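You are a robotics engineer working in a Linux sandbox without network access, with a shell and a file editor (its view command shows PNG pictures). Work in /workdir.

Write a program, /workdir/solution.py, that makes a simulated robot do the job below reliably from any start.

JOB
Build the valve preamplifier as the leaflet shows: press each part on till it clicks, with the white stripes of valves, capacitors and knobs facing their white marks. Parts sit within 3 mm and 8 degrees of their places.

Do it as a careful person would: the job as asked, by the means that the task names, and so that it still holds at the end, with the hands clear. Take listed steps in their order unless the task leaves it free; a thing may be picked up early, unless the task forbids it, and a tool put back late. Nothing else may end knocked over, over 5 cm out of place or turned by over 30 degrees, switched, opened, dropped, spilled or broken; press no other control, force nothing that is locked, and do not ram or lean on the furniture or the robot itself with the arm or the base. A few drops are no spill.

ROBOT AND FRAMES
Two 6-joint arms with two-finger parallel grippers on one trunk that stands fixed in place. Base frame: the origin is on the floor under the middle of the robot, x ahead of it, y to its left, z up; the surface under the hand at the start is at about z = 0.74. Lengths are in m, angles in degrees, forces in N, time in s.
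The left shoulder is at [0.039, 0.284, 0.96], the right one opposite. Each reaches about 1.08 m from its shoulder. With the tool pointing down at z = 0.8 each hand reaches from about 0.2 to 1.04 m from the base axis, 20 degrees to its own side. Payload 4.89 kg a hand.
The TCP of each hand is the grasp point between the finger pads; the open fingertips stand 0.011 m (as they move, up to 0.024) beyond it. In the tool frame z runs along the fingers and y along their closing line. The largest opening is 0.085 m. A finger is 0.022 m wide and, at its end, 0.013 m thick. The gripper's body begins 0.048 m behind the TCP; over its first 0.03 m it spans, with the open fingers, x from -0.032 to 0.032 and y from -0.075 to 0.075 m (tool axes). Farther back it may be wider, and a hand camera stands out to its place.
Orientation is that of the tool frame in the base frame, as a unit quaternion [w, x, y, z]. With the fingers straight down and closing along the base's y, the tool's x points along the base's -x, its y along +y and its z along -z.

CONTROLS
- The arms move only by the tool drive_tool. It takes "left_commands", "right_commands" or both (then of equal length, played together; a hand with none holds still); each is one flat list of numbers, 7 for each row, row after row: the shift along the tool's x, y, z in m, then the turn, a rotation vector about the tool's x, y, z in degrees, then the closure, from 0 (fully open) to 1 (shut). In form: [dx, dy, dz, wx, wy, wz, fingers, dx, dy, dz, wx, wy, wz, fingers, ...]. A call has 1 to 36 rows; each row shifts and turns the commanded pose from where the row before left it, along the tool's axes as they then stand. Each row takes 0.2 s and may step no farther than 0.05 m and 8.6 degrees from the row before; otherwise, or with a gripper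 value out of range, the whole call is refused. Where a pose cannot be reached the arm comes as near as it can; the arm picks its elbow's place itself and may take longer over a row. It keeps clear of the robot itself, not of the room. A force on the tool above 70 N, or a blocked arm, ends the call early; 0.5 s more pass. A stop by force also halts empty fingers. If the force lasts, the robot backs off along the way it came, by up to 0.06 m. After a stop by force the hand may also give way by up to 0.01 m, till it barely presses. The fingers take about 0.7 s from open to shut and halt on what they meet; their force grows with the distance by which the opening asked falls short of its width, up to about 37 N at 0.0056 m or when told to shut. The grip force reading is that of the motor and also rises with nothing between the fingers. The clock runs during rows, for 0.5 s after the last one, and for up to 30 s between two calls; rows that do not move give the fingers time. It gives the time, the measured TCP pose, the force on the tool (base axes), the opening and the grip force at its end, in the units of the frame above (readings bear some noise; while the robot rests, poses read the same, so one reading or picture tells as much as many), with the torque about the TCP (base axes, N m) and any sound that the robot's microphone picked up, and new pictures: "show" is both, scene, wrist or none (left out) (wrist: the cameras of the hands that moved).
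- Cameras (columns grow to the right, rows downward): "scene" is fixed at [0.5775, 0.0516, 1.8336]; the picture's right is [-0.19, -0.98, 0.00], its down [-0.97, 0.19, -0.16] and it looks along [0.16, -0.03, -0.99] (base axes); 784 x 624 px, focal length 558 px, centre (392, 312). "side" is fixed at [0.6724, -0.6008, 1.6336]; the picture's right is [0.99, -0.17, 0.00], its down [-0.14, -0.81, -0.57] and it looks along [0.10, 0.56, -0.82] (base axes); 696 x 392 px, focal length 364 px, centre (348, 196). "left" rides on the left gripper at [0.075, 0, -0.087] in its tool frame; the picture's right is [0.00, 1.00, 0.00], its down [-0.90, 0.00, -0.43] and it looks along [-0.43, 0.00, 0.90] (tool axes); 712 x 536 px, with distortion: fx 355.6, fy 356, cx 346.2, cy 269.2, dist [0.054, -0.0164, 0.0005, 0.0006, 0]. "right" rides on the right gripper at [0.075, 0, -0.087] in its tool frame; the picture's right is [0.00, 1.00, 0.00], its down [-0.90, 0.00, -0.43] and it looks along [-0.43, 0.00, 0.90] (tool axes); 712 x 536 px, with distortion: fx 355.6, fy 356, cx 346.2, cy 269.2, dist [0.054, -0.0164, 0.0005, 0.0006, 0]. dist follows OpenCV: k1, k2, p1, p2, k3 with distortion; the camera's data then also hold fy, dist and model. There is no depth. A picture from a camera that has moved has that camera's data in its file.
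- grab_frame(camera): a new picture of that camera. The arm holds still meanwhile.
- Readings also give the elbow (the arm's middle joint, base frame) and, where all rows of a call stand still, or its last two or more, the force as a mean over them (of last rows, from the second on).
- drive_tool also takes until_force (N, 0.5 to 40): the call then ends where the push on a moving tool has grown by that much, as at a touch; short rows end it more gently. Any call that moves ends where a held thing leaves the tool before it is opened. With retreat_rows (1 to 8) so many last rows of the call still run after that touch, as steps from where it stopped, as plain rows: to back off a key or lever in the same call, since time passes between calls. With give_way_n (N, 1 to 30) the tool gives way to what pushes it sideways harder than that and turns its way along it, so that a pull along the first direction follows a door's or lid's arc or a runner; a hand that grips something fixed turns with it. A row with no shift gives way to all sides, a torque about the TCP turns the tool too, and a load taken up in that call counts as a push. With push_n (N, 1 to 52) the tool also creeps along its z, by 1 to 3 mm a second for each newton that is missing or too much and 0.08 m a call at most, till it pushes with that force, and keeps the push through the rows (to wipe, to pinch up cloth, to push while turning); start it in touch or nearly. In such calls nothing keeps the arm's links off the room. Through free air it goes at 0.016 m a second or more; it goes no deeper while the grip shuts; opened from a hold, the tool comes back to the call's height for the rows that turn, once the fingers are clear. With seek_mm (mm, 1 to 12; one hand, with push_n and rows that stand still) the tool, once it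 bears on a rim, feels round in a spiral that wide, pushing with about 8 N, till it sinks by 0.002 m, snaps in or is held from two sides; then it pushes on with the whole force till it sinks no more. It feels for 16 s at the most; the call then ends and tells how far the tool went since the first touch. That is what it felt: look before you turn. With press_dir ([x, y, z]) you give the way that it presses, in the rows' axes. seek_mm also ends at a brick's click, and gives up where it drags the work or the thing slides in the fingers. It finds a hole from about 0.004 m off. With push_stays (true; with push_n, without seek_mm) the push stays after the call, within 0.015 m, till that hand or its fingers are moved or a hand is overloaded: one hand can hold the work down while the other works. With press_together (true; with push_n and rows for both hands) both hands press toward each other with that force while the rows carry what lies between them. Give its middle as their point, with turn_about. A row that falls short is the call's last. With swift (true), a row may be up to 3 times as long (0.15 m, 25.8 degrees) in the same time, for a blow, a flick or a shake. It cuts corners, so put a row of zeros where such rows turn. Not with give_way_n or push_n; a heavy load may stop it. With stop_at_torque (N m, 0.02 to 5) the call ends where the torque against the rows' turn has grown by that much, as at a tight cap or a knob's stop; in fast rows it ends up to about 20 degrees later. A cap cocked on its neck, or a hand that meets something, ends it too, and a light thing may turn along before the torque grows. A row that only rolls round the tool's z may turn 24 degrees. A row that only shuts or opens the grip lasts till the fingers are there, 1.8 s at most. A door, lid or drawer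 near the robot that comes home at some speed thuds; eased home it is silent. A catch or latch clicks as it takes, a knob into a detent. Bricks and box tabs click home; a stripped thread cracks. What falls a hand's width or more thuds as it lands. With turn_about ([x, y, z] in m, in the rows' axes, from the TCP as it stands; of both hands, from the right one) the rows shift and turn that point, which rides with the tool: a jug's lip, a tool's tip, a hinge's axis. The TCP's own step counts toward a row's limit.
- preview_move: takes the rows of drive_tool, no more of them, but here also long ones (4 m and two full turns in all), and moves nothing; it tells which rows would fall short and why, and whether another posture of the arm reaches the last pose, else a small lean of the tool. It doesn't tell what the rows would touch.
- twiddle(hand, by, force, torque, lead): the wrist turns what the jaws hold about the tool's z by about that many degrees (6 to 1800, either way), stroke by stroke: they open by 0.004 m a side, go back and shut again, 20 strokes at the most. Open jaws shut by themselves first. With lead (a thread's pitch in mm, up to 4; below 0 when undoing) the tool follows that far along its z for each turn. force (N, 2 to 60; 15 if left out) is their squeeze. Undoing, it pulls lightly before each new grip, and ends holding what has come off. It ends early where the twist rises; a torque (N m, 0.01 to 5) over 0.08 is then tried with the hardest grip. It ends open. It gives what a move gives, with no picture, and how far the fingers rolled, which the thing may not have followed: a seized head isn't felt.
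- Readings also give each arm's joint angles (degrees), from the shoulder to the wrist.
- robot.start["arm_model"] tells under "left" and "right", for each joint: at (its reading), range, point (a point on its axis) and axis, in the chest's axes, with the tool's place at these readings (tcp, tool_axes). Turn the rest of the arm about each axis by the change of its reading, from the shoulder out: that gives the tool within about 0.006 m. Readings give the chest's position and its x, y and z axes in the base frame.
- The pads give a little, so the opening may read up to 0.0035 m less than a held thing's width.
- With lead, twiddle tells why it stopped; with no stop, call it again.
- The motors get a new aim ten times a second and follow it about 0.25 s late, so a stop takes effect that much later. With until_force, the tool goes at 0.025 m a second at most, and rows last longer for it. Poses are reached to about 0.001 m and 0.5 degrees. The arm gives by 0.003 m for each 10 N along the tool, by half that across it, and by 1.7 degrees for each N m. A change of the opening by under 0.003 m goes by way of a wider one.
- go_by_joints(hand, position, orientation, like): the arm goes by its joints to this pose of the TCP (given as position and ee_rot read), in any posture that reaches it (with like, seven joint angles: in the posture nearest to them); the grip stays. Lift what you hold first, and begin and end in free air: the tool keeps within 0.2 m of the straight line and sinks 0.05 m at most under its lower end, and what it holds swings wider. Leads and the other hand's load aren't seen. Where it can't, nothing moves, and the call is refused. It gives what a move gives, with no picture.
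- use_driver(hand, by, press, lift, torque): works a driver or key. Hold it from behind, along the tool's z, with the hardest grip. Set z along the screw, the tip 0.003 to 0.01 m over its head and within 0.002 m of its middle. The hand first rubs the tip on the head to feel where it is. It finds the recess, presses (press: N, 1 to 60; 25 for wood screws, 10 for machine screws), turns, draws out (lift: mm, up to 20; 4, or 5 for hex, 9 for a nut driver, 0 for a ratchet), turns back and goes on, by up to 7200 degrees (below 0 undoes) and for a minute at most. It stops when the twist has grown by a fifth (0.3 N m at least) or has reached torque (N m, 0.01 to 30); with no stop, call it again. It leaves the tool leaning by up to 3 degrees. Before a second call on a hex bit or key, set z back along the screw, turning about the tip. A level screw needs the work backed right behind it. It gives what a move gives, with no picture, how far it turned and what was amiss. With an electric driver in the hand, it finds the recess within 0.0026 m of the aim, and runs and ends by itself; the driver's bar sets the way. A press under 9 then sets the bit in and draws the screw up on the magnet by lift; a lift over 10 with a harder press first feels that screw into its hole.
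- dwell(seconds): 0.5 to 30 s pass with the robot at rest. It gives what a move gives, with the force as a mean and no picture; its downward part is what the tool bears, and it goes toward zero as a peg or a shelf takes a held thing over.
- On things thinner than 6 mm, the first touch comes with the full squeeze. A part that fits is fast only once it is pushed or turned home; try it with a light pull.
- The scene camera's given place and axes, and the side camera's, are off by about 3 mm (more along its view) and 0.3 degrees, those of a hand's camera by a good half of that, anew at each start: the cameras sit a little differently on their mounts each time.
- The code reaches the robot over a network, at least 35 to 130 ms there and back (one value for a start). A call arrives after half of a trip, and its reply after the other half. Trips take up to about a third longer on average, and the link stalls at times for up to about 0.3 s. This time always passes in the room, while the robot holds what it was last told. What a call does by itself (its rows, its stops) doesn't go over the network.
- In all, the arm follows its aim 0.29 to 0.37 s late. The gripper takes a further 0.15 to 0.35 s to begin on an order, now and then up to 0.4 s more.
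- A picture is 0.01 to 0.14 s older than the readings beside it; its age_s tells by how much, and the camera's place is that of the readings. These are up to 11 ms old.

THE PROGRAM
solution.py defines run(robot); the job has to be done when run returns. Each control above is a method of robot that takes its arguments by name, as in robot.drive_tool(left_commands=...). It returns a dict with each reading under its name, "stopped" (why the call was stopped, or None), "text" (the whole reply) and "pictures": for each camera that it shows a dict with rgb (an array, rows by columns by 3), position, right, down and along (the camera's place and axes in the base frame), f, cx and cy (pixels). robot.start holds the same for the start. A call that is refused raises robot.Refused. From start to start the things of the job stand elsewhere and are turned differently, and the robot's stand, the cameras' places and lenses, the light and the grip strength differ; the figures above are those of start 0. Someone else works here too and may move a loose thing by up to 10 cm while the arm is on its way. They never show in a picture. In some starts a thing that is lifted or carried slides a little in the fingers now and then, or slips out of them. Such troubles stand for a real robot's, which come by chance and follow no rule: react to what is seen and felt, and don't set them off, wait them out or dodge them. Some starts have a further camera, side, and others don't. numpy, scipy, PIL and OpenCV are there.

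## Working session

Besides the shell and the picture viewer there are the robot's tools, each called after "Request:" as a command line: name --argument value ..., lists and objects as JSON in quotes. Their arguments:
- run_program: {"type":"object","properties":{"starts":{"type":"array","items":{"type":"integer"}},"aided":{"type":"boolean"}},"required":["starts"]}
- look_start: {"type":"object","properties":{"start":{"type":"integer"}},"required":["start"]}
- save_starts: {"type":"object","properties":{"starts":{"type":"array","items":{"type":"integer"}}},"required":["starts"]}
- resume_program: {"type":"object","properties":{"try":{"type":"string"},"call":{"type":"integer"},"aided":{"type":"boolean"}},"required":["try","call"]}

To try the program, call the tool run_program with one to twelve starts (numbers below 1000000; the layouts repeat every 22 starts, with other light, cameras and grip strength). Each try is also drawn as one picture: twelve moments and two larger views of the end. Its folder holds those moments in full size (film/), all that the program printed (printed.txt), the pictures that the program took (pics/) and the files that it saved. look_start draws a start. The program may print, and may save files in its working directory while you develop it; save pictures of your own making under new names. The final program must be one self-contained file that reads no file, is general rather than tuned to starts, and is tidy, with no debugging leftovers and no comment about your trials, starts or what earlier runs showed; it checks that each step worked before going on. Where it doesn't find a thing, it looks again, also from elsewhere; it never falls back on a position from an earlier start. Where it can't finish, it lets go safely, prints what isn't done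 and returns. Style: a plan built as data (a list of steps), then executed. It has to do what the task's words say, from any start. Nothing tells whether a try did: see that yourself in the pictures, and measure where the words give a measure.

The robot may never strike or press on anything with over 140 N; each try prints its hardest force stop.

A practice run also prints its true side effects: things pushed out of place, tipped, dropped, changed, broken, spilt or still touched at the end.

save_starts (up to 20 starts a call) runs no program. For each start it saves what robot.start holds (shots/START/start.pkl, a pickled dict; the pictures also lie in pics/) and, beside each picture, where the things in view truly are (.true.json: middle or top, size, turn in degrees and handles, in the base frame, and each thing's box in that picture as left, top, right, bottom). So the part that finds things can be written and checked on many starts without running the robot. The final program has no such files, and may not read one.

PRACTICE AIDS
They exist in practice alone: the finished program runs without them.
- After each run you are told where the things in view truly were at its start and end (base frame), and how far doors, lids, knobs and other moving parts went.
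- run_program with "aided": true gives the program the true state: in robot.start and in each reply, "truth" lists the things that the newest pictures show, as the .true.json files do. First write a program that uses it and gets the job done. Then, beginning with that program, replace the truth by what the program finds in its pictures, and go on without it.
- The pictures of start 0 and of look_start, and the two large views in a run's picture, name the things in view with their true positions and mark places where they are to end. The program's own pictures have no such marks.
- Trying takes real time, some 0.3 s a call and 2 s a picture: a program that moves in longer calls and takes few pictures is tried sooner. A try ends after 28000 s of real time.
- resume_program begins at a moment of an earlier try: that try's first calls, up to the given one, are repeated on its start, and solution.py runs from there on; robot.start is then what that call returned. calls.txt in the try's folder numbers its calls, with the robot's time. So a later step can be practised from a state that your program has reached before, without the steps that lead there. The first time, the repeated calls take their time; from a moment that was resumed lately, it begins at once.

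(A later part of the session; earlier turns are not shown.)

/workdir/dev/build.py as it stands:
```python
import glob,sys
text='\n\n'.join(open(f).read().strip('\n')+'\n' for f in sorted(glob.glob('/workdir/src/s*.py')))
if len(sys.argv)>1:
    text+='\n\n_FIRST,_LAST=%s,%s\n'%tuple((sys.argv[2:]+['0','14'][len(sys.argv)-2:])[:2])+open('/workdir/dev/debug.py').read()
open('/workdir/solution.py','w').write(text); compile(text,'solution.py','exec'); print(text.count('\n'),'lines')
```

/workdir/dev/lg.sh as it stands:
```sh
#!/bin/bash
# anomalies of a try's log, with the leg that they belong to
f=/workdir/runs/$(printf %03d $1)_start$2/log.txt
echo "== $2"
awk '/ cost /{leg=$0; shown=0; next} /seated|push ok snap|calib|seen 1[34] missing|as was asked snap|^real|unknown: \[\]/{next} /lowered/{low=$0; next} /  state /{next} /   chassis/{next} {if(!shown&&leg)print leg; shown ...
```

Request:
run_program --starts '[213,214,215,216,217,218,219,220,221,222,203,210]' --aided true

```text
start 213: the program ran to its end; ended at 869 s after 331 calls; force stops 0; side effects: none; picture: runs/026_start213/film.png
truly, at the start (base frame, m): preamp chassis middle [0.8, 0.07, 0.774], turned -90.0 degrees; valve middle [0.674, 0.044, 0.78], turned 80.0 degrees; valve shield middle [0.666, -0.018, 0.774], turned 163.0 degrees; valve middle [0.653, 0.206, 0.78], turned -139.0 degrees; valve shield middle [0.937, -0.306, 0.774], turned -178.0 degrees; valve middle [0.937, 0.131, 0.78], turned 20.0 degrees; valve shield middle [0.963, 0.033, 0.774], turned 145.0 degrees; transformer middle [1.003, 0.187, 0.774], turned -102.0 degrees; transformer middle [0.918, 0.284, 0.779], turned -96.0 degrees; capacitor middle [0.923, 0.439, 0.754], turned -111.0 degrees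; capacitor middle [0.732, 0.441, 0.754], turned 127.0 degrees; large knob middle [0.903, -0.153, 0.75], turned 90.0 degrees; small knob middle [0.835, -0.366, 0.75], turned 56.0 degrees; small knob middle [0.786, -0.194, 0.75], turned -103.0 degrees; large knob middle [0.716, -0.355, 0.75], turned 61.0 degrees; valve board middle [0.81, 0.32, 0.748], turned -90.0 degrees
truly, at the end (base frame, m): preamp chassis middle [0.8, 0.07, 0.774], turned -90.0 degrees; valve middle [0.852, 0.012, 0.838], turned -90.0 degrees; valve shield middle [0.852, 0.07, 0.828], turned 148.0 degrees; valve middle [0.852, 0.07, 0.838], turned -90.0 degrees; valve shield middle [0.852, 0.012, 0.828], turned -118.0 degrees; valve middle [0.852, 0.128, 0.838], turned -90.0 degrees; valve shield middle [0.852, 0.128, 0.828], turned 145.0 degrees; transformer middle [0.852, 0.188, 0.832], turned 90.0 degrees; transformer middle [0.851, -0.048, 0.832], turned -90.0 degrees; capacitor middle [0.795, -0.018, 0.824], turned -90.0 degrees; capacitor middle [0.796, 0.158, 0.824], turned -90.0 degrees; large knob middle [0.744, -0.042, 0.807], turned -89.0 degrees; small knob middle [0.744, 0.03, 0.807], turned -90.0 degrees; small knob middle [0.744, 0.11, 0.807], turned -89.0 degrees; large knob middle [0.744, 0.182, 0.807], turned -91.0 degrees
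The preamplifier is built.
real 1786 in robot calls 1436 pictures 65

start 214: the program ran to its end; ended at 939 s after 327 calls; force stops 0; side effects: none; picture: runs/026_start214/film.png
truly, at the start (base frame, m): preamp chassis middle [0.838, -0.093, 0.774], turned -89.0 degrees; valve middle [0.754, 0.279, 0.78], turned 67.0 degrees; valve shield middle [0.769, -0.344, 0.774], turned -113.0 degrees; valve middle [0.664, -0.029, 0.78], turned -99.0 degrees; valve shield middle [0.814, -0.491, 0.774], turned -180.0 degrees; valve middle [0.684, -0.092, 0.78], turned 3.0 degrees; valve shield middle [0.922, -0.44, 0.774], turned 34.0 degrees; transformer middle [0.821, 0.336, 0.774], turned 51.0 degrees; transformer middle [0.997, 0.161, 0.774], turned -47.0 degrees; capacitor middle [0.67, 0.058, 0.754], turned 63.0 degrees; capacitor middle [0.97, -0.074, 0.754], turned 21.0 degrees; large knob middle [0.706, -0.414, 0.75], turned -68.0 degrees; small knob middle [0.979, -0.002, 0.75], turned -132.0 degrees; small knob middle [0.675, -0.305, 0.75], turned -73.0 degrees; large knob middle [0.697, -0.169, 0.75], turned 45.0 degrees; valve board middle [0.81, 0.17, 0.748], turned -90.0 degrees
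truly, at the end (base frame, m): preamp chassis middle [0.838, -0.093, 0.774], turned -89.0 degrees; valve middle [0.889, -0.033, 0.838], turned -89.0 degrees; valve shield middle [0.891, -0.15, 0.828], turned -52.0 degrees; valve middle [0.89, -0.092, 0.838], turned -88.0 degrees; valve shield middle [0.89, -0.092, 0.828], turned -104.0 degrees; valve middle [0.891, -0.15, 0.838], turned -88.0 degrees; valve shield middle [0.889, -0.034, 0.828], turned 110.0 degrees; transformer middle [0.888, 0.026, 0.832], turned -89.0 degrees; transformer middle [0.892, -0.209, 0.832], turned 91.0 degrees; capacitor middle [0.832, -0.005, 0.824], turned -89.0 degrees; capacitor middle [0.836, -0.181, 0.824], turned -89.0 degrees; large knob middle [0.78, 0.018, 0.807], turned -89.0 degrees; small knob middle [0.783, -0.134, 0.807], turned -89.0 degrees; small knob middle [0.781, -0.054, 0.807], turned -89.0 degrees; large knob middle [0.784, -0.206, 0.807], turned -89.0 degrees
The preamplifier is built.
real 1906 in robot calls 1490 pictures 70

start 215: the program ran to its end; ended at 910 s after 346 calls; force stops 0; side effects: none; picture: runs/026_start215/film.png
truly, at the start (base frame, m): preamp chassis middle [0.864, -0.037, 0.774], turned 176.0 degrees; valve middle [0.769, 0.1, 0.78], turned 179.0 degrees; valve shield middle [0.934, -0.244, 0.774], turned -62.0 degrees; valve middle [0.961, 0.109, 0.78], turned -125.0 degrees; valve shield middle [1.11, -0.318, 0.774], turned -33.0 degrees; valve middle [1.04, 0.299, 0.78], turned 26.0 degrees; valve shield middle [0.919, -0.373, 0.774], turned 135.0 degrees; transformer middle [0.823, 0.381, 0.774], turned 158.0 degrees; transformer middle [0.844, 0.107, 0.774], turned -77.0 degrees; capacitor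 middle [0.734, 0.385, 0.754], turned -122.0 degrees; capacitor middle [0.962, 0.315, 0.758], turned 40.0 degrees; large knob middle [0.773, -0.367, 0.75], turned -49.0 degrees; small knob middle [0.854, -0.244, 0.75], turned -48.0 degrees; small knob middle [0.863, -0.192, 0.75], turned -19.0 degrees; large knob middle [0.74, -0.192, 0.75], turned 156.0 degrees
truly, at the end (base frame, m): preamp chassis middle [0.864, -0.037, 0.774], turned 176.0 degrees; valve middle [0.859, -0.089, 0.838], turned 175.0 degrees; valve shield middle [0.86, -0.088, 0.828], turned -52.0 degrees; valve middle [0.918, -0.093, 0.838], turned 175.0 degrees; valve shield middle [0.802, -0.084, 0.828], turned -22.0 degrees; valve middle [0.802, -0.084, 0.838], turned 175.0 degrees; valve shield middle [0.918, -0.093, 0.828], turned 145.0 degrees; transformer middle [0.978, -0.097, 0.832], turned -4.0 degrees; transformer middle [0.743, -0.08, 0.832], turned -4.0 degrees; capacitor middle [0.952, -0.039, 0.824], turned 176.0 degrees; capacitor middle [0.776, -0.026, 0.824], turned 176.0 degrees; large knob middle [0.756, 0.028, 0.807], turned 176.0 degrees; small knob middle [0.908, 0.016, 0.807], turned 176.0 degrees; small knob middle [0.828, 0.022, 0.807], turned 175.0 degrees; large knob middle [0.98, 0.011, 0.807], turned 176.0 degrees
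The preamplifier is built.
real 1773 in robot calls 1452 pictures 67

start 216: the program ran to its end; ended at 948 s after 334 calls; force stops 0; side effects: none; picture: runs/026_start216/film.png
truly, at the start (base frame, m): preamp chassis middle [0.866, -0.148, 0.774], turned -94.0 degrees; valve middle [0.675, -0.104, 0.78], turned 160.0 degrees; valve shield middle [0.728, -0.355, 0.774], turned -29.0 degrees; valve middle [0.692, 0.019, 0.78], turned 62.0 degrees; valve shield middle [0.94, -0.412, 0.774], turned 1.0 degrees; valve middle [1.04, -0.077, 0.78], turned 104.0 degrees; valve shield middle [0.825, -0.435, 0.774], turned -66.0 degrees; transformer middle [0.929, 0.146, 0.779], turned -90.0 degrees; transformer middle [1.019, -0.159, 0.774], turned 99.0 degrees; capacitor middle [0.964, 0.318, 0.754], turned 131.0 degrees; capacitor middle [0.786, 0.289, 0.754], turned 101.0 degrees; large knob middle [0.719, -0.268, 0.75], turned -151.0 degrees; small knob middle [0.828, -0.522, 0.75], turned -55.0 degrees; small knob middle [1.01, -0.251, 0.75], turned 86.0 degrees; large knob middle [0.702, -0.188, 0.75], turned -14.0 degrees
truly, at the end (base frame, m): preamp chassis middle [0.866, -0.148, 0.774], turned -94.0 degrees; valve middle [0.922, -0.094, 0.838], turned -93.0 degrees; valve shield middle [0.922, -0.094, 0.828], turned 27.0 degrees; valve middle [0.913, -0.21, 0.838], turned -94.0 degrees; valve shield middle [0.913, -0.21, 0.828], turned 72.0 degrees; valve middle [0.917, -0.152, 0.838], turned -94.0 degrees; valve shield middle [0.917, -0.152, 0.828], turned 5.0 degrees; transformer middle [0.927, -0.034, 0.832], turned -94.0 degrees; transformer middle [0.908, -0.271, 0.832], turned -94.0 degrees; capacitor middle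 [0.855, -0.236, 0.824], turned -94.0 degrees; capacitor middle [0.868, -0.06, 0.824], turned -94.0 degrees; large knob middle [0.801, -0.256, 0.807], turned -94.0 degrees; small knob middle [0.813, -0.104, 0.807], turned -95.0 degrees; small knob middle [0.807, -0.184, 0.807], turned -94.0 degrees; large knob middle [0.818, -0.032, 0.807], turned -95.0 degrees
The preamplifier is built.
real 1928 in robot calls 1539 pictures 72

start 217: the program ran to its end; ended at 1149 s after 412 calls; force stops 0; side effects: none; picture: runs/026_start217/film.png
truly, at the start (base frame, m): preamp chassis middle [0.8, -0.13, 0.774], turned -90.0 degrees; valve middle [0.919, 0.278, 0.78], turned 109.0 degrees; valve shield middle [0.729, -0.378, 0.774], turned 175.0 degrees; valve middle [0.652, 0.152, 0.78], turned -169.0 degrees; valve shield middle [0.896, -0.453, 0.774], turned -131.0 degrees; valve middle [0.677, 0.28, 0.78], turned 129.0 degrees; valve shield middle [0.777, -0.493, 0.774], turned -106.0 degrees; transformer middle [0.872, 0.172, 0.779], turned -79.0 degrees; transformer middle [0.942, -0.238, 0.774], turned 148.0 degrees; capacitor middle [0.92, -0.006, 0.753], turned 160.0 degrees; capacitor middle [0.759, 0.247, 0.754], turned -83.0 degrees; large knob middle [0.655, -0.171, 0.75], turned 78.0 degrees; small knob middle [0.988, -0.338, 0.75], turned -95.0 degrees; small knob middle [0.685, -0.46, 0.75], turned -44.0 degrees; large knob middle [0.811, -0.379, 0.75], turned 62.0 degrees; valve board middle [0.829, 0.133, 0.748], turned -87.0 degrees
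truly, at the end (base frame, m): preamp chassis middle [0.8, -0.13, 0.774], turned -90.0 degrees; valve middle [0.852, -0.188, 0.838], turned -89.0 degrees; valve shield middle [0.852, -0.188, 0.828], turned -125.0 degrees; valve middle [0.852, -0.13, 0.838], turned -89.0 degrees; valve shield middle [0.852, -0.072, 0.828], turned -71.0 degrees; valve middle [0.852, -0.072, 0.838], turned -90.0 degrees; valve shield middle [0.852, -0.13, 0.828], turned -46.0 degrees; transformer middle [0.852, -0.012, 0.832], turned -90.0 degrees; transformer middle [0.851, -0.248, 0.832], turned 90.0 degrees; capacitor middle [0.796, -0.042, 0.824], turned -90.0 degrees; capacitor middle [0.796, -0.218, 0.824], turned -90.0 degrees; large knob middle [0.744, -0.018, 0.807], turned -91.0 degrees; small knob middle [0.744, -0.17, 0.807], turned -90.0 degrees; small knob middle [0.744, -0.09, 0.807], turned -91.0 degrees; large knob middle [0.744, -0.242, 0.807], turned -90.0 degrees
The preamplifier is built.
real 2520 in robot calls 2104 pictures 74

start 218: the program ran to its end; ended at 921 s after 319 calls; force stops 0; side effects: none; picture: runs/026_start218/film.png
truly, at the start (base frame, m): preamp chassis middle [0.843, 0.062, 0.774], turned -90.0 degrees; valve middle [0.63, 0.249, 0.78], turned -160.0 degrees; valve shield middle [0.8, -0.188, 0.774], turned 101.0 degrees; valve middle [0.893, 0.473, 0.78], turned -24.0 degrees; valve shield middle [1.005, -0.28, 0.774], turned -25.0 degrees; valve middle [0.718, 0.485, 0.78], turned 49.0 degrees; valve shield middle [0.721, -0.149, 0.774], turned -28.0 degrees; transformer middle [0.887, 0.355, 0.779], turned -84.0 degrees; transformer middle [0.997, 0.044, 0.774], turned 53.0 degrees; capacitor middle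 [0.679, 0.416, 0.754], turned 104.0 degrees; capacitor middle [0.967, 0.17, 0.754], turned -169.0 degrees; large knob middle [1.026, -0.172, 0.75], turned -117.0 degrees; small knob middle [0.672, 0.047, 0.75], turned 27.0 degrees; small knob middle [0.757, -0.256, 0.75], turned 179.0 degrees; large knob middle [0.651, -0.127, 0.75], turned -172.0 degrees
truly, at the end (base frame, m): preamp chassis middle [0.842, 0.063, 0.774], turned -90.0 degrees; valve middle [0.893, 0.004, 0.838], turned -90.0 degrees; valve shield middle [0.894, 0.121, 0.828], turned 70.0 degrees; valve middle [0.894, 0.063, 0.838], turned -89.0 degrees; valve shield middle [0.894, 0.005, 0.828], turned 34.0 degrees; valve middle [0.894, 0.121, 0.838], turned -90.0 degrees; valve shield middle [0.894, 0.063, 0.828], turned -58.0 degrees; transformer middle [0.894, 0.181, 0.832], turned 90.0 degrees; transformer middle [0.894, -0.056, 0.832], turned 90.0 degrees; capacitor middle [0.838, -0.025, 0.824], turned -90.0 degrees; capacitor middle [0.838, 0.151, 0.824], turned -90.0 degrees; large knob middle [0.786, -0.049, 0.807], turned -89.0 degrees; small knob middle [0.786, 0.103, 0.807], turned -91.0 degrees; small knob middle [0.786, 0.023, 0.807], turned -90.0 degrees; large knob middle [0.786, 0.175, 0.807], turned -90.0 degrees
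The preamplifier is built.
real 1921 in robot calls 1493 pictures 67

start 219: the program ran to its end; ended at 886 s after 320 calls; force stops 0; side effects: none; picture: runs/026_start219/film.png
truly, at the start (base frame, m): preamp chassis middle [0.835, -0.039, 0.774], turned 34.0 degrees; valve middle [0.634, 0.268, 0.78], turned 111.0 degrees; valve shield middle [0.917, -0.265, 0.774], turned -78.0 degrees; valve middle [0.914, 0.339, 0.78], turned 20.0 degrees; valve shield middle [0.721, -0.256, 0.774], turned -154.0 degrees; valve middle [0.631, 0.203, 0.78], turned 111.0 degrees; valve shield middle [0.861, -0.406, 0.774], turned 14.0 degrees; transformer middle [0.987, 0.185, 0.774], turned -83.0 degrees; transformer middle [0.918, 0.184, 0.779], turned -96.0 degrees; capacitor middle [0.643, 0.374, 0.754], turned -101.0 degrees; capacitor middle [0.713, 0.344, 0.754], turned 77.0 degrees; large knob middle [0.648, -0.243, 0.75], turned 12.0 degrees; small knob middle [0.822, -0.232, 0.75], turned 153.0 degrees; small knob middle [0.628, -0.131, 0.75], turned 109.0 degrees; large knob middle [0.747, -0.365, 0.75], turned -145.0 degrees; valve board middle [0.81, 0.22, 0.748], turned -90.0 degrees
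truly, at the end (base frame, m): preamp chassis middle [0.835, -0.039, 0.774], turned 34.0 degrees; valve middle [0.854, 0.036, 0.838], turned 35.0 degrees; valve shield middle [0.806, 0.004, 0.828], turned -60.0 degrees; valve middle [0.805, 0.004, 0.838], turned 34.0 degrees; valve shield middle [0.758, -0.028, 0.828], turned -135.0 degrees; valve middle [0.758, -0.028, 0.838], turned 35.0 degrees; valve shield middle [0.854, 0.037, 0.828], turned 48.0 degrees; transformer middle [0.707, -0.062, 0.832], turned 34.0 degrees; transformer middle [0.903, 0.07, 0.832], turned 34.0 degrees; capacitor middle [0.91, 0.007, 0.824], turned 34.0 degrees; capacitor middle [0.764, -0.091, 0.824], turned 34.0 degrees; large knob middle [0.773, -0.148, 0.807], turned 34.0 degrees; small knob middle [0.899, -0.063, 0.807], turned 34.0 degrees; small knob middle [0.833, -0.108, 0.807], turned 34.0 degrees; large knob middle [0.959, -0.023, 0.807], turned 34.0 degrees
The preamplifier is built.
real 1832 in robot calls 1447 pictures 67

start 220: the program ran to its end; ended at 976 s after 354 calls; force stops 0; side effects: none; picture: runs/026_start220/film.png
truly, at the start (base frame, m): preamp chassis middle [0.809, -0.052, 0.774], turned -90.0 degrees; valve middle [0.658, 0.089, 0.78], turned 4.0 degrees; valve shield middle [0.959, -0.129, 0.774], turned 29.0 degrees; valve middle [0.627, 0.238, 0.78], turned -76.0 degrees; valve shield middle [0.821, -0.421, 0.774], turned 77.0 degrees; valve middle [0.987, 0.022, 0.78], turned 98.0 degrees; valve shield middle [0.793, -0.284, 0.774], turned -43.0 degrees; transformer middle [0.822, 0.392, 0.774], turned -134.0 degrees; transformer middle [1.016, 0.273, 0.774], turned -116.0 degrees; capacitor middle [0.801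, 0.341, 0.754], turned 106.0 degrees; capacitor middle [0.771, 0.254, 0.771], turned -61.0 degrees; large knob middle [0.957, -0.233, 0.75], turned 116.0 degrees; small knob middle [0.686, 0.012, 0.75], turned 82.0 degrees; small knob middle [0.7, -0.357, 0.75], turned 82.0 degrees; large knob middle [0.641, -0.173, 0.75], turned 81.0 degrees; valve board middle [0.805, 0.217, 0.748], turned -91.0 degrees
truly, at the end (base frame, m): preamp chassis middle [0.808, -0.052, 0.774], turned -90.0 degrees; valve middle [0.861, 0.006, 0.838], turned -91.0 degrees; valve shield middle [0.86, -0.11, 0.828], turned 58.0 degrees; valve middle [0.86, -0.052, 0.838], turned -89.0 degrees; valve shield middle [0.861, 0.006, 0.828], turned 150.0 degrees; valve middle [0.86, -0.11, 0.838], turned -90.0 degrees; valve shield middle [0.86, -0.052, 0.828], turned 15.0 degrees; transformer middle [0.861, 0.065, 0.832], turned 90.0 degrees; transformer middle [0.859, -0.17, 0.832], turned -90.0 degrees; capacitor middle [0.804, -0.14, 0.824], turned -90.0 degrees; capacitor middle [0.805, 0.036, 0.824], turned -90.0 degrees; large knob middle [0.752, -0.163, 0.807], turned -91.0 degrees; small knob middle [0.752, -0.091, 0.807], turned -90.0 degrees; small knob middle [0.753, -0.011, 0.807], turned -89.0 degrees; large knob middle [0.753, 0.061, 0.807], turned -90.0 degrees
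The preamplifier is built.
real 1940 in robot calls 1558 pictures 73

start 221: the program ran to its end; ended at 1075 s after 398 calls; force stops 0; side effects: none; picture: runs/026_start221/film.png
truly, at the start (base frame, m): preamp chassis middle [0.8, 0.07, 0.774], turned -90.0 degrees; valve middle [0.759, 0.469, 0.78], turned 38.0 degrees; valve shield middle [0.802, -0.261, 0.774], turned 87.0 degrees; valve middle [0.763, 0.284, 0.785], turned -117.0 degrees; valve shield middle [0.923, -0.327, 0.774], turned -145.0 degrees; valve middle [0.656, 0.006, 0.78], turned 119.0 degrees; valve shield middle [0.953, 0.069, 0.774], turned 165.0 degrees; transformer middle [0.845, 0.354, 0.779], turned -84.0 degrees; transformer middle [0.662, 0.206, 0.774], turned -96.0 degrees; capacitor middle [0.907, 0.509, 0.754], turned 148.0 degrees; capacitor middle [0.674, 0.14, 0.754], turned 133.0 degrees; large knob middle [0.672, -0.145, 0.75], turned 96.0 degrees; small knob middle [0.669, -0.22, 0.75], turned 166.0 degrees; small knob middle [0.9, -0.191, 0.75], turned -71.0 degrees; large knob middle [0.938, -0.032, 0.75], turned 88.0 degrees; valve board middle [0.799, 0.319, 0.748], turned -92.0 degrees
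truly, at the end (base frame, m): preamp chassis middle [0.8, 0.07, 0.774], turned -90.0 degrees; valve middle [0.852, 0.07, 0.838], turned -89.0 degrees; valve shield middle [0.852, 0.07, 0.828], turned 147.0 degrees; valve middle [0.851, 0.013, 0.838], turned -90.0 degrees; valve shield middle [0.852, 0.128, 0.828], turned -71.0 degrees; valve middle [0.852, 0.128, 0.838], turned -89.0 degrees; valve shield middle [0.852, 0.012, 0.828], turned 106.0 degrees; transformer middle [0.852, 0.187, 0.832], turned -90.0 degrees; transformer middle [0.852, -0.049, 0.832], turned -90.0 degrees; capacitor middle [0.796, 0.158, 0.824], turned -90.0 degrees; capacitor middle [0.796, -0.018, 0.824], turned -90.0 degrees; large knob middle [0.744, 0.182, 0.807], turned -91.0 degrees; small knob middle [0.744, 0.03, 0.807], turned -90.0 degrees; small knob middle [0.744, 0.11, 0.807], turned -89.0 degrees; large knob middle [0.744, -0.042, 0.807], turned -89.0 degrees
The preamplifier is built.
real 2188 in robot calls 1736 pictures 85

start 222: the program ran to its end; ended at 1003 s after 323 calls; force stops 0; side effects: none; picture: runs/026_start222/film.png
truly, at the start (base frame, m): preamp chassis middle [0.831, 0.078, 0.774], turned 180.0 degrees; valve middle [0.809, 0.447, 0.78], turned 133.0 degrees; valve shield middle [0.832, -0.29, 0.774], turned -118.0 degrees; valve middle [0.849, 0.211, 0.78], turned 22.0 degrees; valve shield middle [0.85, -0.125, 0.774], turned 154.0 degrees; valve middle [0.633, 0.298, 0.78], turned 54.0 degrees; valve shield middle [0.894, -0.214, 0.774], turned -71.0 degrees; transformer middle [0.661, 0.216, 0.774], turned -14.0 degrees; transformer middle [1.088, 0.223, 0.774], turned -12.0 degrees; capacitor middle [0.621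, 0.112, 0.754], turned -21.0 degrees; capacitor middle [0.805, 0.195, 0.754], turned -111.0 degrees; large knob middle [0.964, -0.094, 0.75], turned -35.0 degrees; small knob middle [0.642, 0.06, 0.75], turned 57.0 degrees; small knob middle [0.773, -0.055, 0.75], turned -41.0 degrees; large knob middle [0.671, -0.154, 0.75], turned 57.0 degrees; valve board middle [0.81, 0.32, 0.748], turned -90.0 degrees
truly, at the end (base frame, m): preamp chassis middle [0.831, 0.078, 0.774], turned 180.0 degrees; valve middle [0.831, 0.026, 0.838], turned 179.0 degrees; valve shield middle [0.831, 0.026, 0.828], turned -103.0 degrees; valve middle [0.773, 0.027, 0.838], turned 179.0 degrees; valve shield middle [0.889, 0.026, 0.828], turned 169.0 degrees; valve middle [0.888, 0.026, 0.838], turned 179.0 degrees; valve shield middle [0.773, 0.027, 0.828], turned -42.0 degrees; transformer middle [0.948, 0.026, 0.832], turned 180.0 degrees; transformer middle [0.713, 0.027, 0.832], turned 0.0 degrees; capacitor middle [0.743, 0.082, 0.824], turned 180.0 degrees; capacitor middle [0.919, 0.082, 0.824], turned 180.0 degrees; large knob middle [0.719, 0.135, 0.807], turned 180.0 degrees; small knob middle [0.791, 0.134, 0.807], turned 179.0 degrees; small knob middle [0.871, 0.134, 0.807], turned -179.0 degrees; large knob middle [0.943, 0.134, 0.807], turned -180.0 degrees
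The preamplifier is built.
real 2086 in robot calls 1542 pictures 63

start 203: the program ran to its end; ended at 894 s after 331 calls; force stops 0; side effects: none; picture: runs/026_start203/film.png
truly, at the start (base frame, m): preamp chassis middle [0.88, -0.126, 0.774], turned 97.0 degrees; valve middle [0.719, -0.113, 0.78], turned 82.0 degrees; valve shield middle [1.043, -0.298, 0.774], turned -158.0 degrees; valve middle [0.724, 0.28, 0.78], turned -49.0 degrees; valve shield middle [0.983, -0.381, 0.774], turned 120.0 degrees; valve middle [0.867, 0.108, 0.785], turned -52.0 degrees; valve shield middle [0.649, -0.359, 0.774], turned 147.0 degrees; transformer middle [0.879, 0.307, 0.774], turned 88.0 degrees; transformer middle [0.94, 0.112, 0.779], turned -93.0 degrees; capacitor middle [0.663, 0.218, 0.754], turned 131.0 degrees; capacitor middle [0.644, 0.056, 0.754], turned -138.0 degrees; large knob middle [0.686, -0.049, 0.75], turned 109.0 degrees; small knob middle [0.759, -0.32, 0.75], turned -45.0 degrees; small knob middle [0.724, -0.368, 0.75], turned 83.0 degrees; large knob middle [0.648, -0.199, 0.75], turned 89.0 degrees; valve board middle [0.83, 0.142, 0.748], turned -87.0 degrees
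truly, at the end (base frame, m): preamp chassis middle [0.88, -0.126, 0.774], turned 97.0 degrees; valve middle [0.829, -0.131, 0.838], turned 97.0 degrees; valve shield middle [0.822, -0.074, 0.828], turned 149.0 degrees; valve middle [0.822, -0.074, 0.838], turned 96.0 degrees; valve shield middle [0.835, -0.189, 0.828], turned -173.0 degrees; valve middle [0.835, -0.189, 0.838], turned 96.0 degrees; valve shield middle [0.829, -0.132, 0.828], turned -162.0 degrees; transformer middle [0.842, -0.249, 0.832], turned 97.0 degrees; transformer middle [0.815, -0.015, 0.832], turned -83.0 degrees; capacitor middle [0.874, -0.038, 0.824], turned 97.0 degrees; capacitor middle [0.895, -0.213, 0.824], turned 97.0 degrees; large knob middle [0.949, -0.23, 0.807], turned 96.0 degrees; small knob middle [0.931, -0.079, 0.807], turned 95.0 degrees; small knob middle [0.941, -0.159, 0.807], turned 97.0 degrees; large knob middle [0.923, -0.008, 0.807], turned 97.0 degrees
The preamplifier is built.
real 1850 in robot calls 1457 pictures 66

start 210: the program ran to its end; ended at 839 s after 294 calls; force stops 0; side effects: none; picture: runs/026_start210/film.png
truly, at the start (base frame, m): preamp chassis middle [0.798, -0.102, 0.774], turned -93.0 degrees; valve middle [0.993, -0.119, 0.78], turned -48.0 degrees; valve shield middle [0.883, -0.351, 0.774], turned -83.0 degrees; valve middle [0.63, -0.047, 0.78], turned -101.0 degrees; valve shield middle [0.648, -0.236, 0.774], turned -57.0 degrees; valve middle [0.961, -0.006, 0.78], turned -16.0 degrees; valve shield middle [0.912, -0.516, 0.774], turned -150.0 degrees; transformer middle [1.076, 0.158, 0.774], turned 147.0 degrees; transformer middle [0.752, 0.301, 0.774], turned -50.0 degrees; capacitor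 middle [0.671, 0.026, 0.754], turned -93.0 degrees; capacitor middle [0.775, 0.206, 0.771], turned -60.0 degrees; large knob middle [0.731, -0.319, 0.75], turned -23.0 degrees; small knob middle [0.642, -0.125, 0.75], turned 131.0 degrees; small knob middle [0.714, -0.459, 0.75], turned -103.0 degrees; large knob middle [0.979, -0.207, 0.75], turned -124.0 degrees; valve board middle [0.81, 0.17, 0.748], turned -90.0 degrees
truly, at the end (base frame, m): preamp chassis middle [0.798, -0.102, 0.774], turned -93.0 degrees; valve middle [0.85, -0.105, 0.838], turned -92.0 degrees; valve shield middle [0.846, -0.163, 0.828], turned -41.0 degrees; valve middle [0.845, -0.164, 0.838], turned -93.0 degrees; valve shield middle [0.853, -0.047, 0.828], turned -76.0 degrees; valve middle [0.853, -0.047, 0.838], turned -93.0 degrees; valve shield middle [0.85, -0.105, 0.828], turned -93.0 degrees; transformer middle [0.856, 0.013, 0.832], turned 87.0 degrees; transformer middle [0.843, -0.223, 0.832], turned 87.0 degrees; capacitor middle [0.788, -0.19, 0.824], turned -93.0 degrees; capacitor middle [0.799, -0.014, 0.824], turned -93.0 degrees; large knob middle [0.748, 0.013, 0.807], turned -93.0 degrees; small knob middle [0.74, -0.139, 0.807], turned -93.0 degrees; small knob middle [0.744, -0.059, 0.807], turned -93.0 degrees; large knob middle [0.736, -0.211, 0.807], turned -94.0 degrees
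The preamplifier is built.
real 1747 in robot calls 1355 pictures 62
```

```bash
cd /workdir; python3 dev/build.py; for s in 213 214 215 216 217 218 219 220 221 222 203 210; do W=170 dev/lg.sh 26 $s 40; done
```

```text
2407 lines
== 213
313 825 knob LEVEL: black knob[0.903, -0.154, 0.75] right tilt 0 h 32 w 34 seat cost 0.6
The preamplifier is built.
== 214
 41 141 prepared; unknown: [('valve[0.684, -0.092, 0.786]', True, False)]
191 578 transformer OUTPUT: yellow transformer[0.997, 0.16, 0.78] left tilt 30 h 44 w 37 to [0.758, 0.325, 0.751] cost 4.1
188 570 lowered 9.4 err[-0.0, 1.0, -1.0] yaw180 tilt0/0
Setback: did not get down to the yellow transformer
198 594 seen -yellow transformer[0.997, 0.16, 0.78] +yellow transformer[0.994, 0.218, 0.78]
313 904 knob LEVEL: black knob[0.696, -0.169, 0.75] right tilt 0 h 32 w 34 seat cost 0.6
The preamplifier is built.
== 215
 51 183 prepared; unknown: [('capacitor[0.728, 0.389, 0.753]L', True, False), ('capacitor[0.962, 0.311, 0.76]L', True, False)]
330 869 knob LEVEL: black knob[0.772, -0.367, 0.75] right tilt 0 h 32 w 34 seat cost 0.6
The preamplifier is built.
== 216
 49 162 prepared; unknown: [('capacitor[0.792, 0.291, 0.753]L', True, False), ('valve[1.041, -0.077, 0.786]', True, False)]
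319 915 knob LEVEL: black knob[0.719, -0.268, 0.75] right tilt 0 h 32 w 34 seat cost 0.4
The preamplifier is built.
== 217
204 595 left capacitor: capacitor[0.754, 0.247, 0.753]L right tilt 60 h 34 w 26 seat cost 3.1
216 625 lowered 10.5 err[0.0, -0.0, -0.0] yaw-109 tilt0/0
217 642 r push F [3.0, -1.5, 7.1] w 0.0262 [-0.0024, -0.0044, -0.0002]
219 645 draw out 0.0047 True [-0.1 0.2 -0.1]
223 649 lowered 10.5 notruth
224 666 r push F [-0.6, 1.9, 6.3] w 0.0262 [0.007, -0.0084, -0.0002]
226 669 draw out 0.0047 True [ 0.3 0.2 -1. ]
232 675 lowered 10.4 notruth
233 692 r push F [-1.6, -3.5, 9.4] w 0.0262 [-0.005, 0.0028, -0.0001]
235 695 draw out 0.0047 True [-1.1 -0.6 1.1]
239 699 lowered 10.6 notruth
240 716 r push F [-1.3, -4.1, 8.3] w 0.0262 [-0.0049, 0.0024, -0.0002]
242 719 draw out 0.0046 True [-0.1 -0.7 0.2]
248 725 lowered 10.5 notruth
249 742 r push F [3.5, 0.5, 8.0] w 0.0262 [0.0004, -0.0077, 0.0]
251 745 draw out 0.0046 True [ 0.5 0.1 -0.7]
254 748 lowered 10.2 notruth
255 765 r push F [2.7, -0.5, 7.8] w 0.0262 [-0.0022, -0.0047, -0.0001]
257 768 draw out 0.0047 True [ 0.2 -0.6 0.7]
260 772 lowered 10.5 notruth
261 789 r push F [-1.5, -4.0, 8.8] w 0.0262 [-0.0051, 0.0021, 0.0]
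263 791 draw out 0.0049 True [-0.6 -0.3 -0.9]
266 796 lowered 10.5 notruth
267 813 r push F [4.1, -1.5, 7.4] w 0.0262 [-0.0025, -0.005, -0.0001]
269 815 draw out 0.0048 True [ 0.4 -0.1 -0.1]
Setback: left capacitor did not click
397 1114 knob LEVEL: black knob[0.811, -0.379, 0.75] right tilt 0 h 32 w 34 seat cost 0.6
The preamplifier is built.
== 218
 43 150 prepared; unknown: [('capacitor[0.683, 0.418, 0.753]L', True, False), ('capacitor[0.964, 0.177, 0.753]L', True, False)]
132 448 shield V1: shield[0.8, -0.188, 0.774] left tilt 30 h 61 w 44 seat cost 0.3
143 476 bore down 20.0 depth 2.2 went [0.5, 0.0, -3.2] [ 1. -0.8 0.9] True True
262 781 knob TREBLE: red knob[0.757, -0.256, 0.75] right tilt 0 h 32 w 26 seat cost 0.4
258 773 lowered 11.2 err[0.0, 1.0, -0.0] yaw0 tilt0/0
Setback: did not close on the red knob
272 805 seen -red knob[0.757, -0.256, 0.75] +red knob[0.788, -0.164, 0.75]
304 884 knob LEVEL: black knob[1.026, -0.172, 0.75] right tilt 30 h 30 w 34 seat cost 1.4
The preamplifier is built.
== 219
 47 163 prepared; unknown: [('capacitor[0.637, 0.376, 0.753]L', True, False)]
273 780 knob LEVEL: black knob[0.747, -0.365, 0.75] right tilt 45 h 27 w 34 seat cost 2.7
282 799 r the held thing left the tool thud F [0.2, -1.0, 0.7] w 0.0002
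Setback: the right arm was stopped on its way
285 805 seen +black knob[0.923, -0.222, 0.75]
303 848 knob LEVEL: black knob[0.763, -0.295, 0.75] right tilt 45 h 27 w 34 seat cost 2.6
The preamplifier is built.
== 220
 55 195 prepared; unknown: [('capacitor[0.805, 0.342, 0.753]L', True, False), ('valve[0.987, 0.021, 0.786]', True, False)]
207 596 transformer OUTPUT: yellow transformer[0.758, 0.456, 0.78] left tilt 45 h 57 w 37 seat cost 2.1
213 616 l the held thing left the tool F [0.6, -1.0, 0.2] w 0.0001
Setback: the yellow transformer has left the fingers
216 622 seen +yellow transformer[0.763, 0.44, 0.78]
335 932 knob LEVEL: black knob[0.957, -0.233, 0.75] right tilt 15 h 31 w 34 seat cost 0.8
The preamplifier is built.
== 221
 67 212 prepared; unknown: [('capacitor[0.679, 0.144, 0.753]L', True, False), ('capacitor[0.911, 0.514, 0.753]L', True, False), ('black knob[0.935, -0.035, 0.757]L', Fals
379 1029 knob LEVEL: black knob[0.742, -0.355, 0.75] right tilt 0 h 32 w 34 seat cost 0.6
The preamplifier is built.
== 222
 44 153 prepared; unknown: [('capacitor[0.618, 0.108, 0.753]L', True, False)]
305 952 knob LEVEL: black knob[0.964, -0.093, 0.75] right tilt 30 h 31 w 34 seat cost 3.2
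The preamplifier is built.
== 203
 48 170 prepared; unknown: [('capacitor[0.642, 0.061, 0.753]L', True, False), ('capacitor[0.668, 0.222, 0.753]L', True, False), ('valve[0.725, 0.281, 0.786]', True, False
280 788 knob TREBLE: red knob[0.76, -0.319, 0.75] right tilt 15 h 32 w 26 seat cost 1.6
296 824 turned in hand -4.5
315 859 knob LEVEL: black knob[0.648, -0.199, 0.75] right tilt 15 h 31 w 34 seat cost 1.1
323 876 turned in hand 6.0
The preamplifier is built.
== 210
 41 138 prepared; unknown: [('valve[0.63, -0.047, 0.786]', True, False)]
279 808 knob LEVEL: black knob[0.978, -0.208, 0.75] right tilt 15 h 31 w 34 seat cost 0.8
The preamplifier is built.
```

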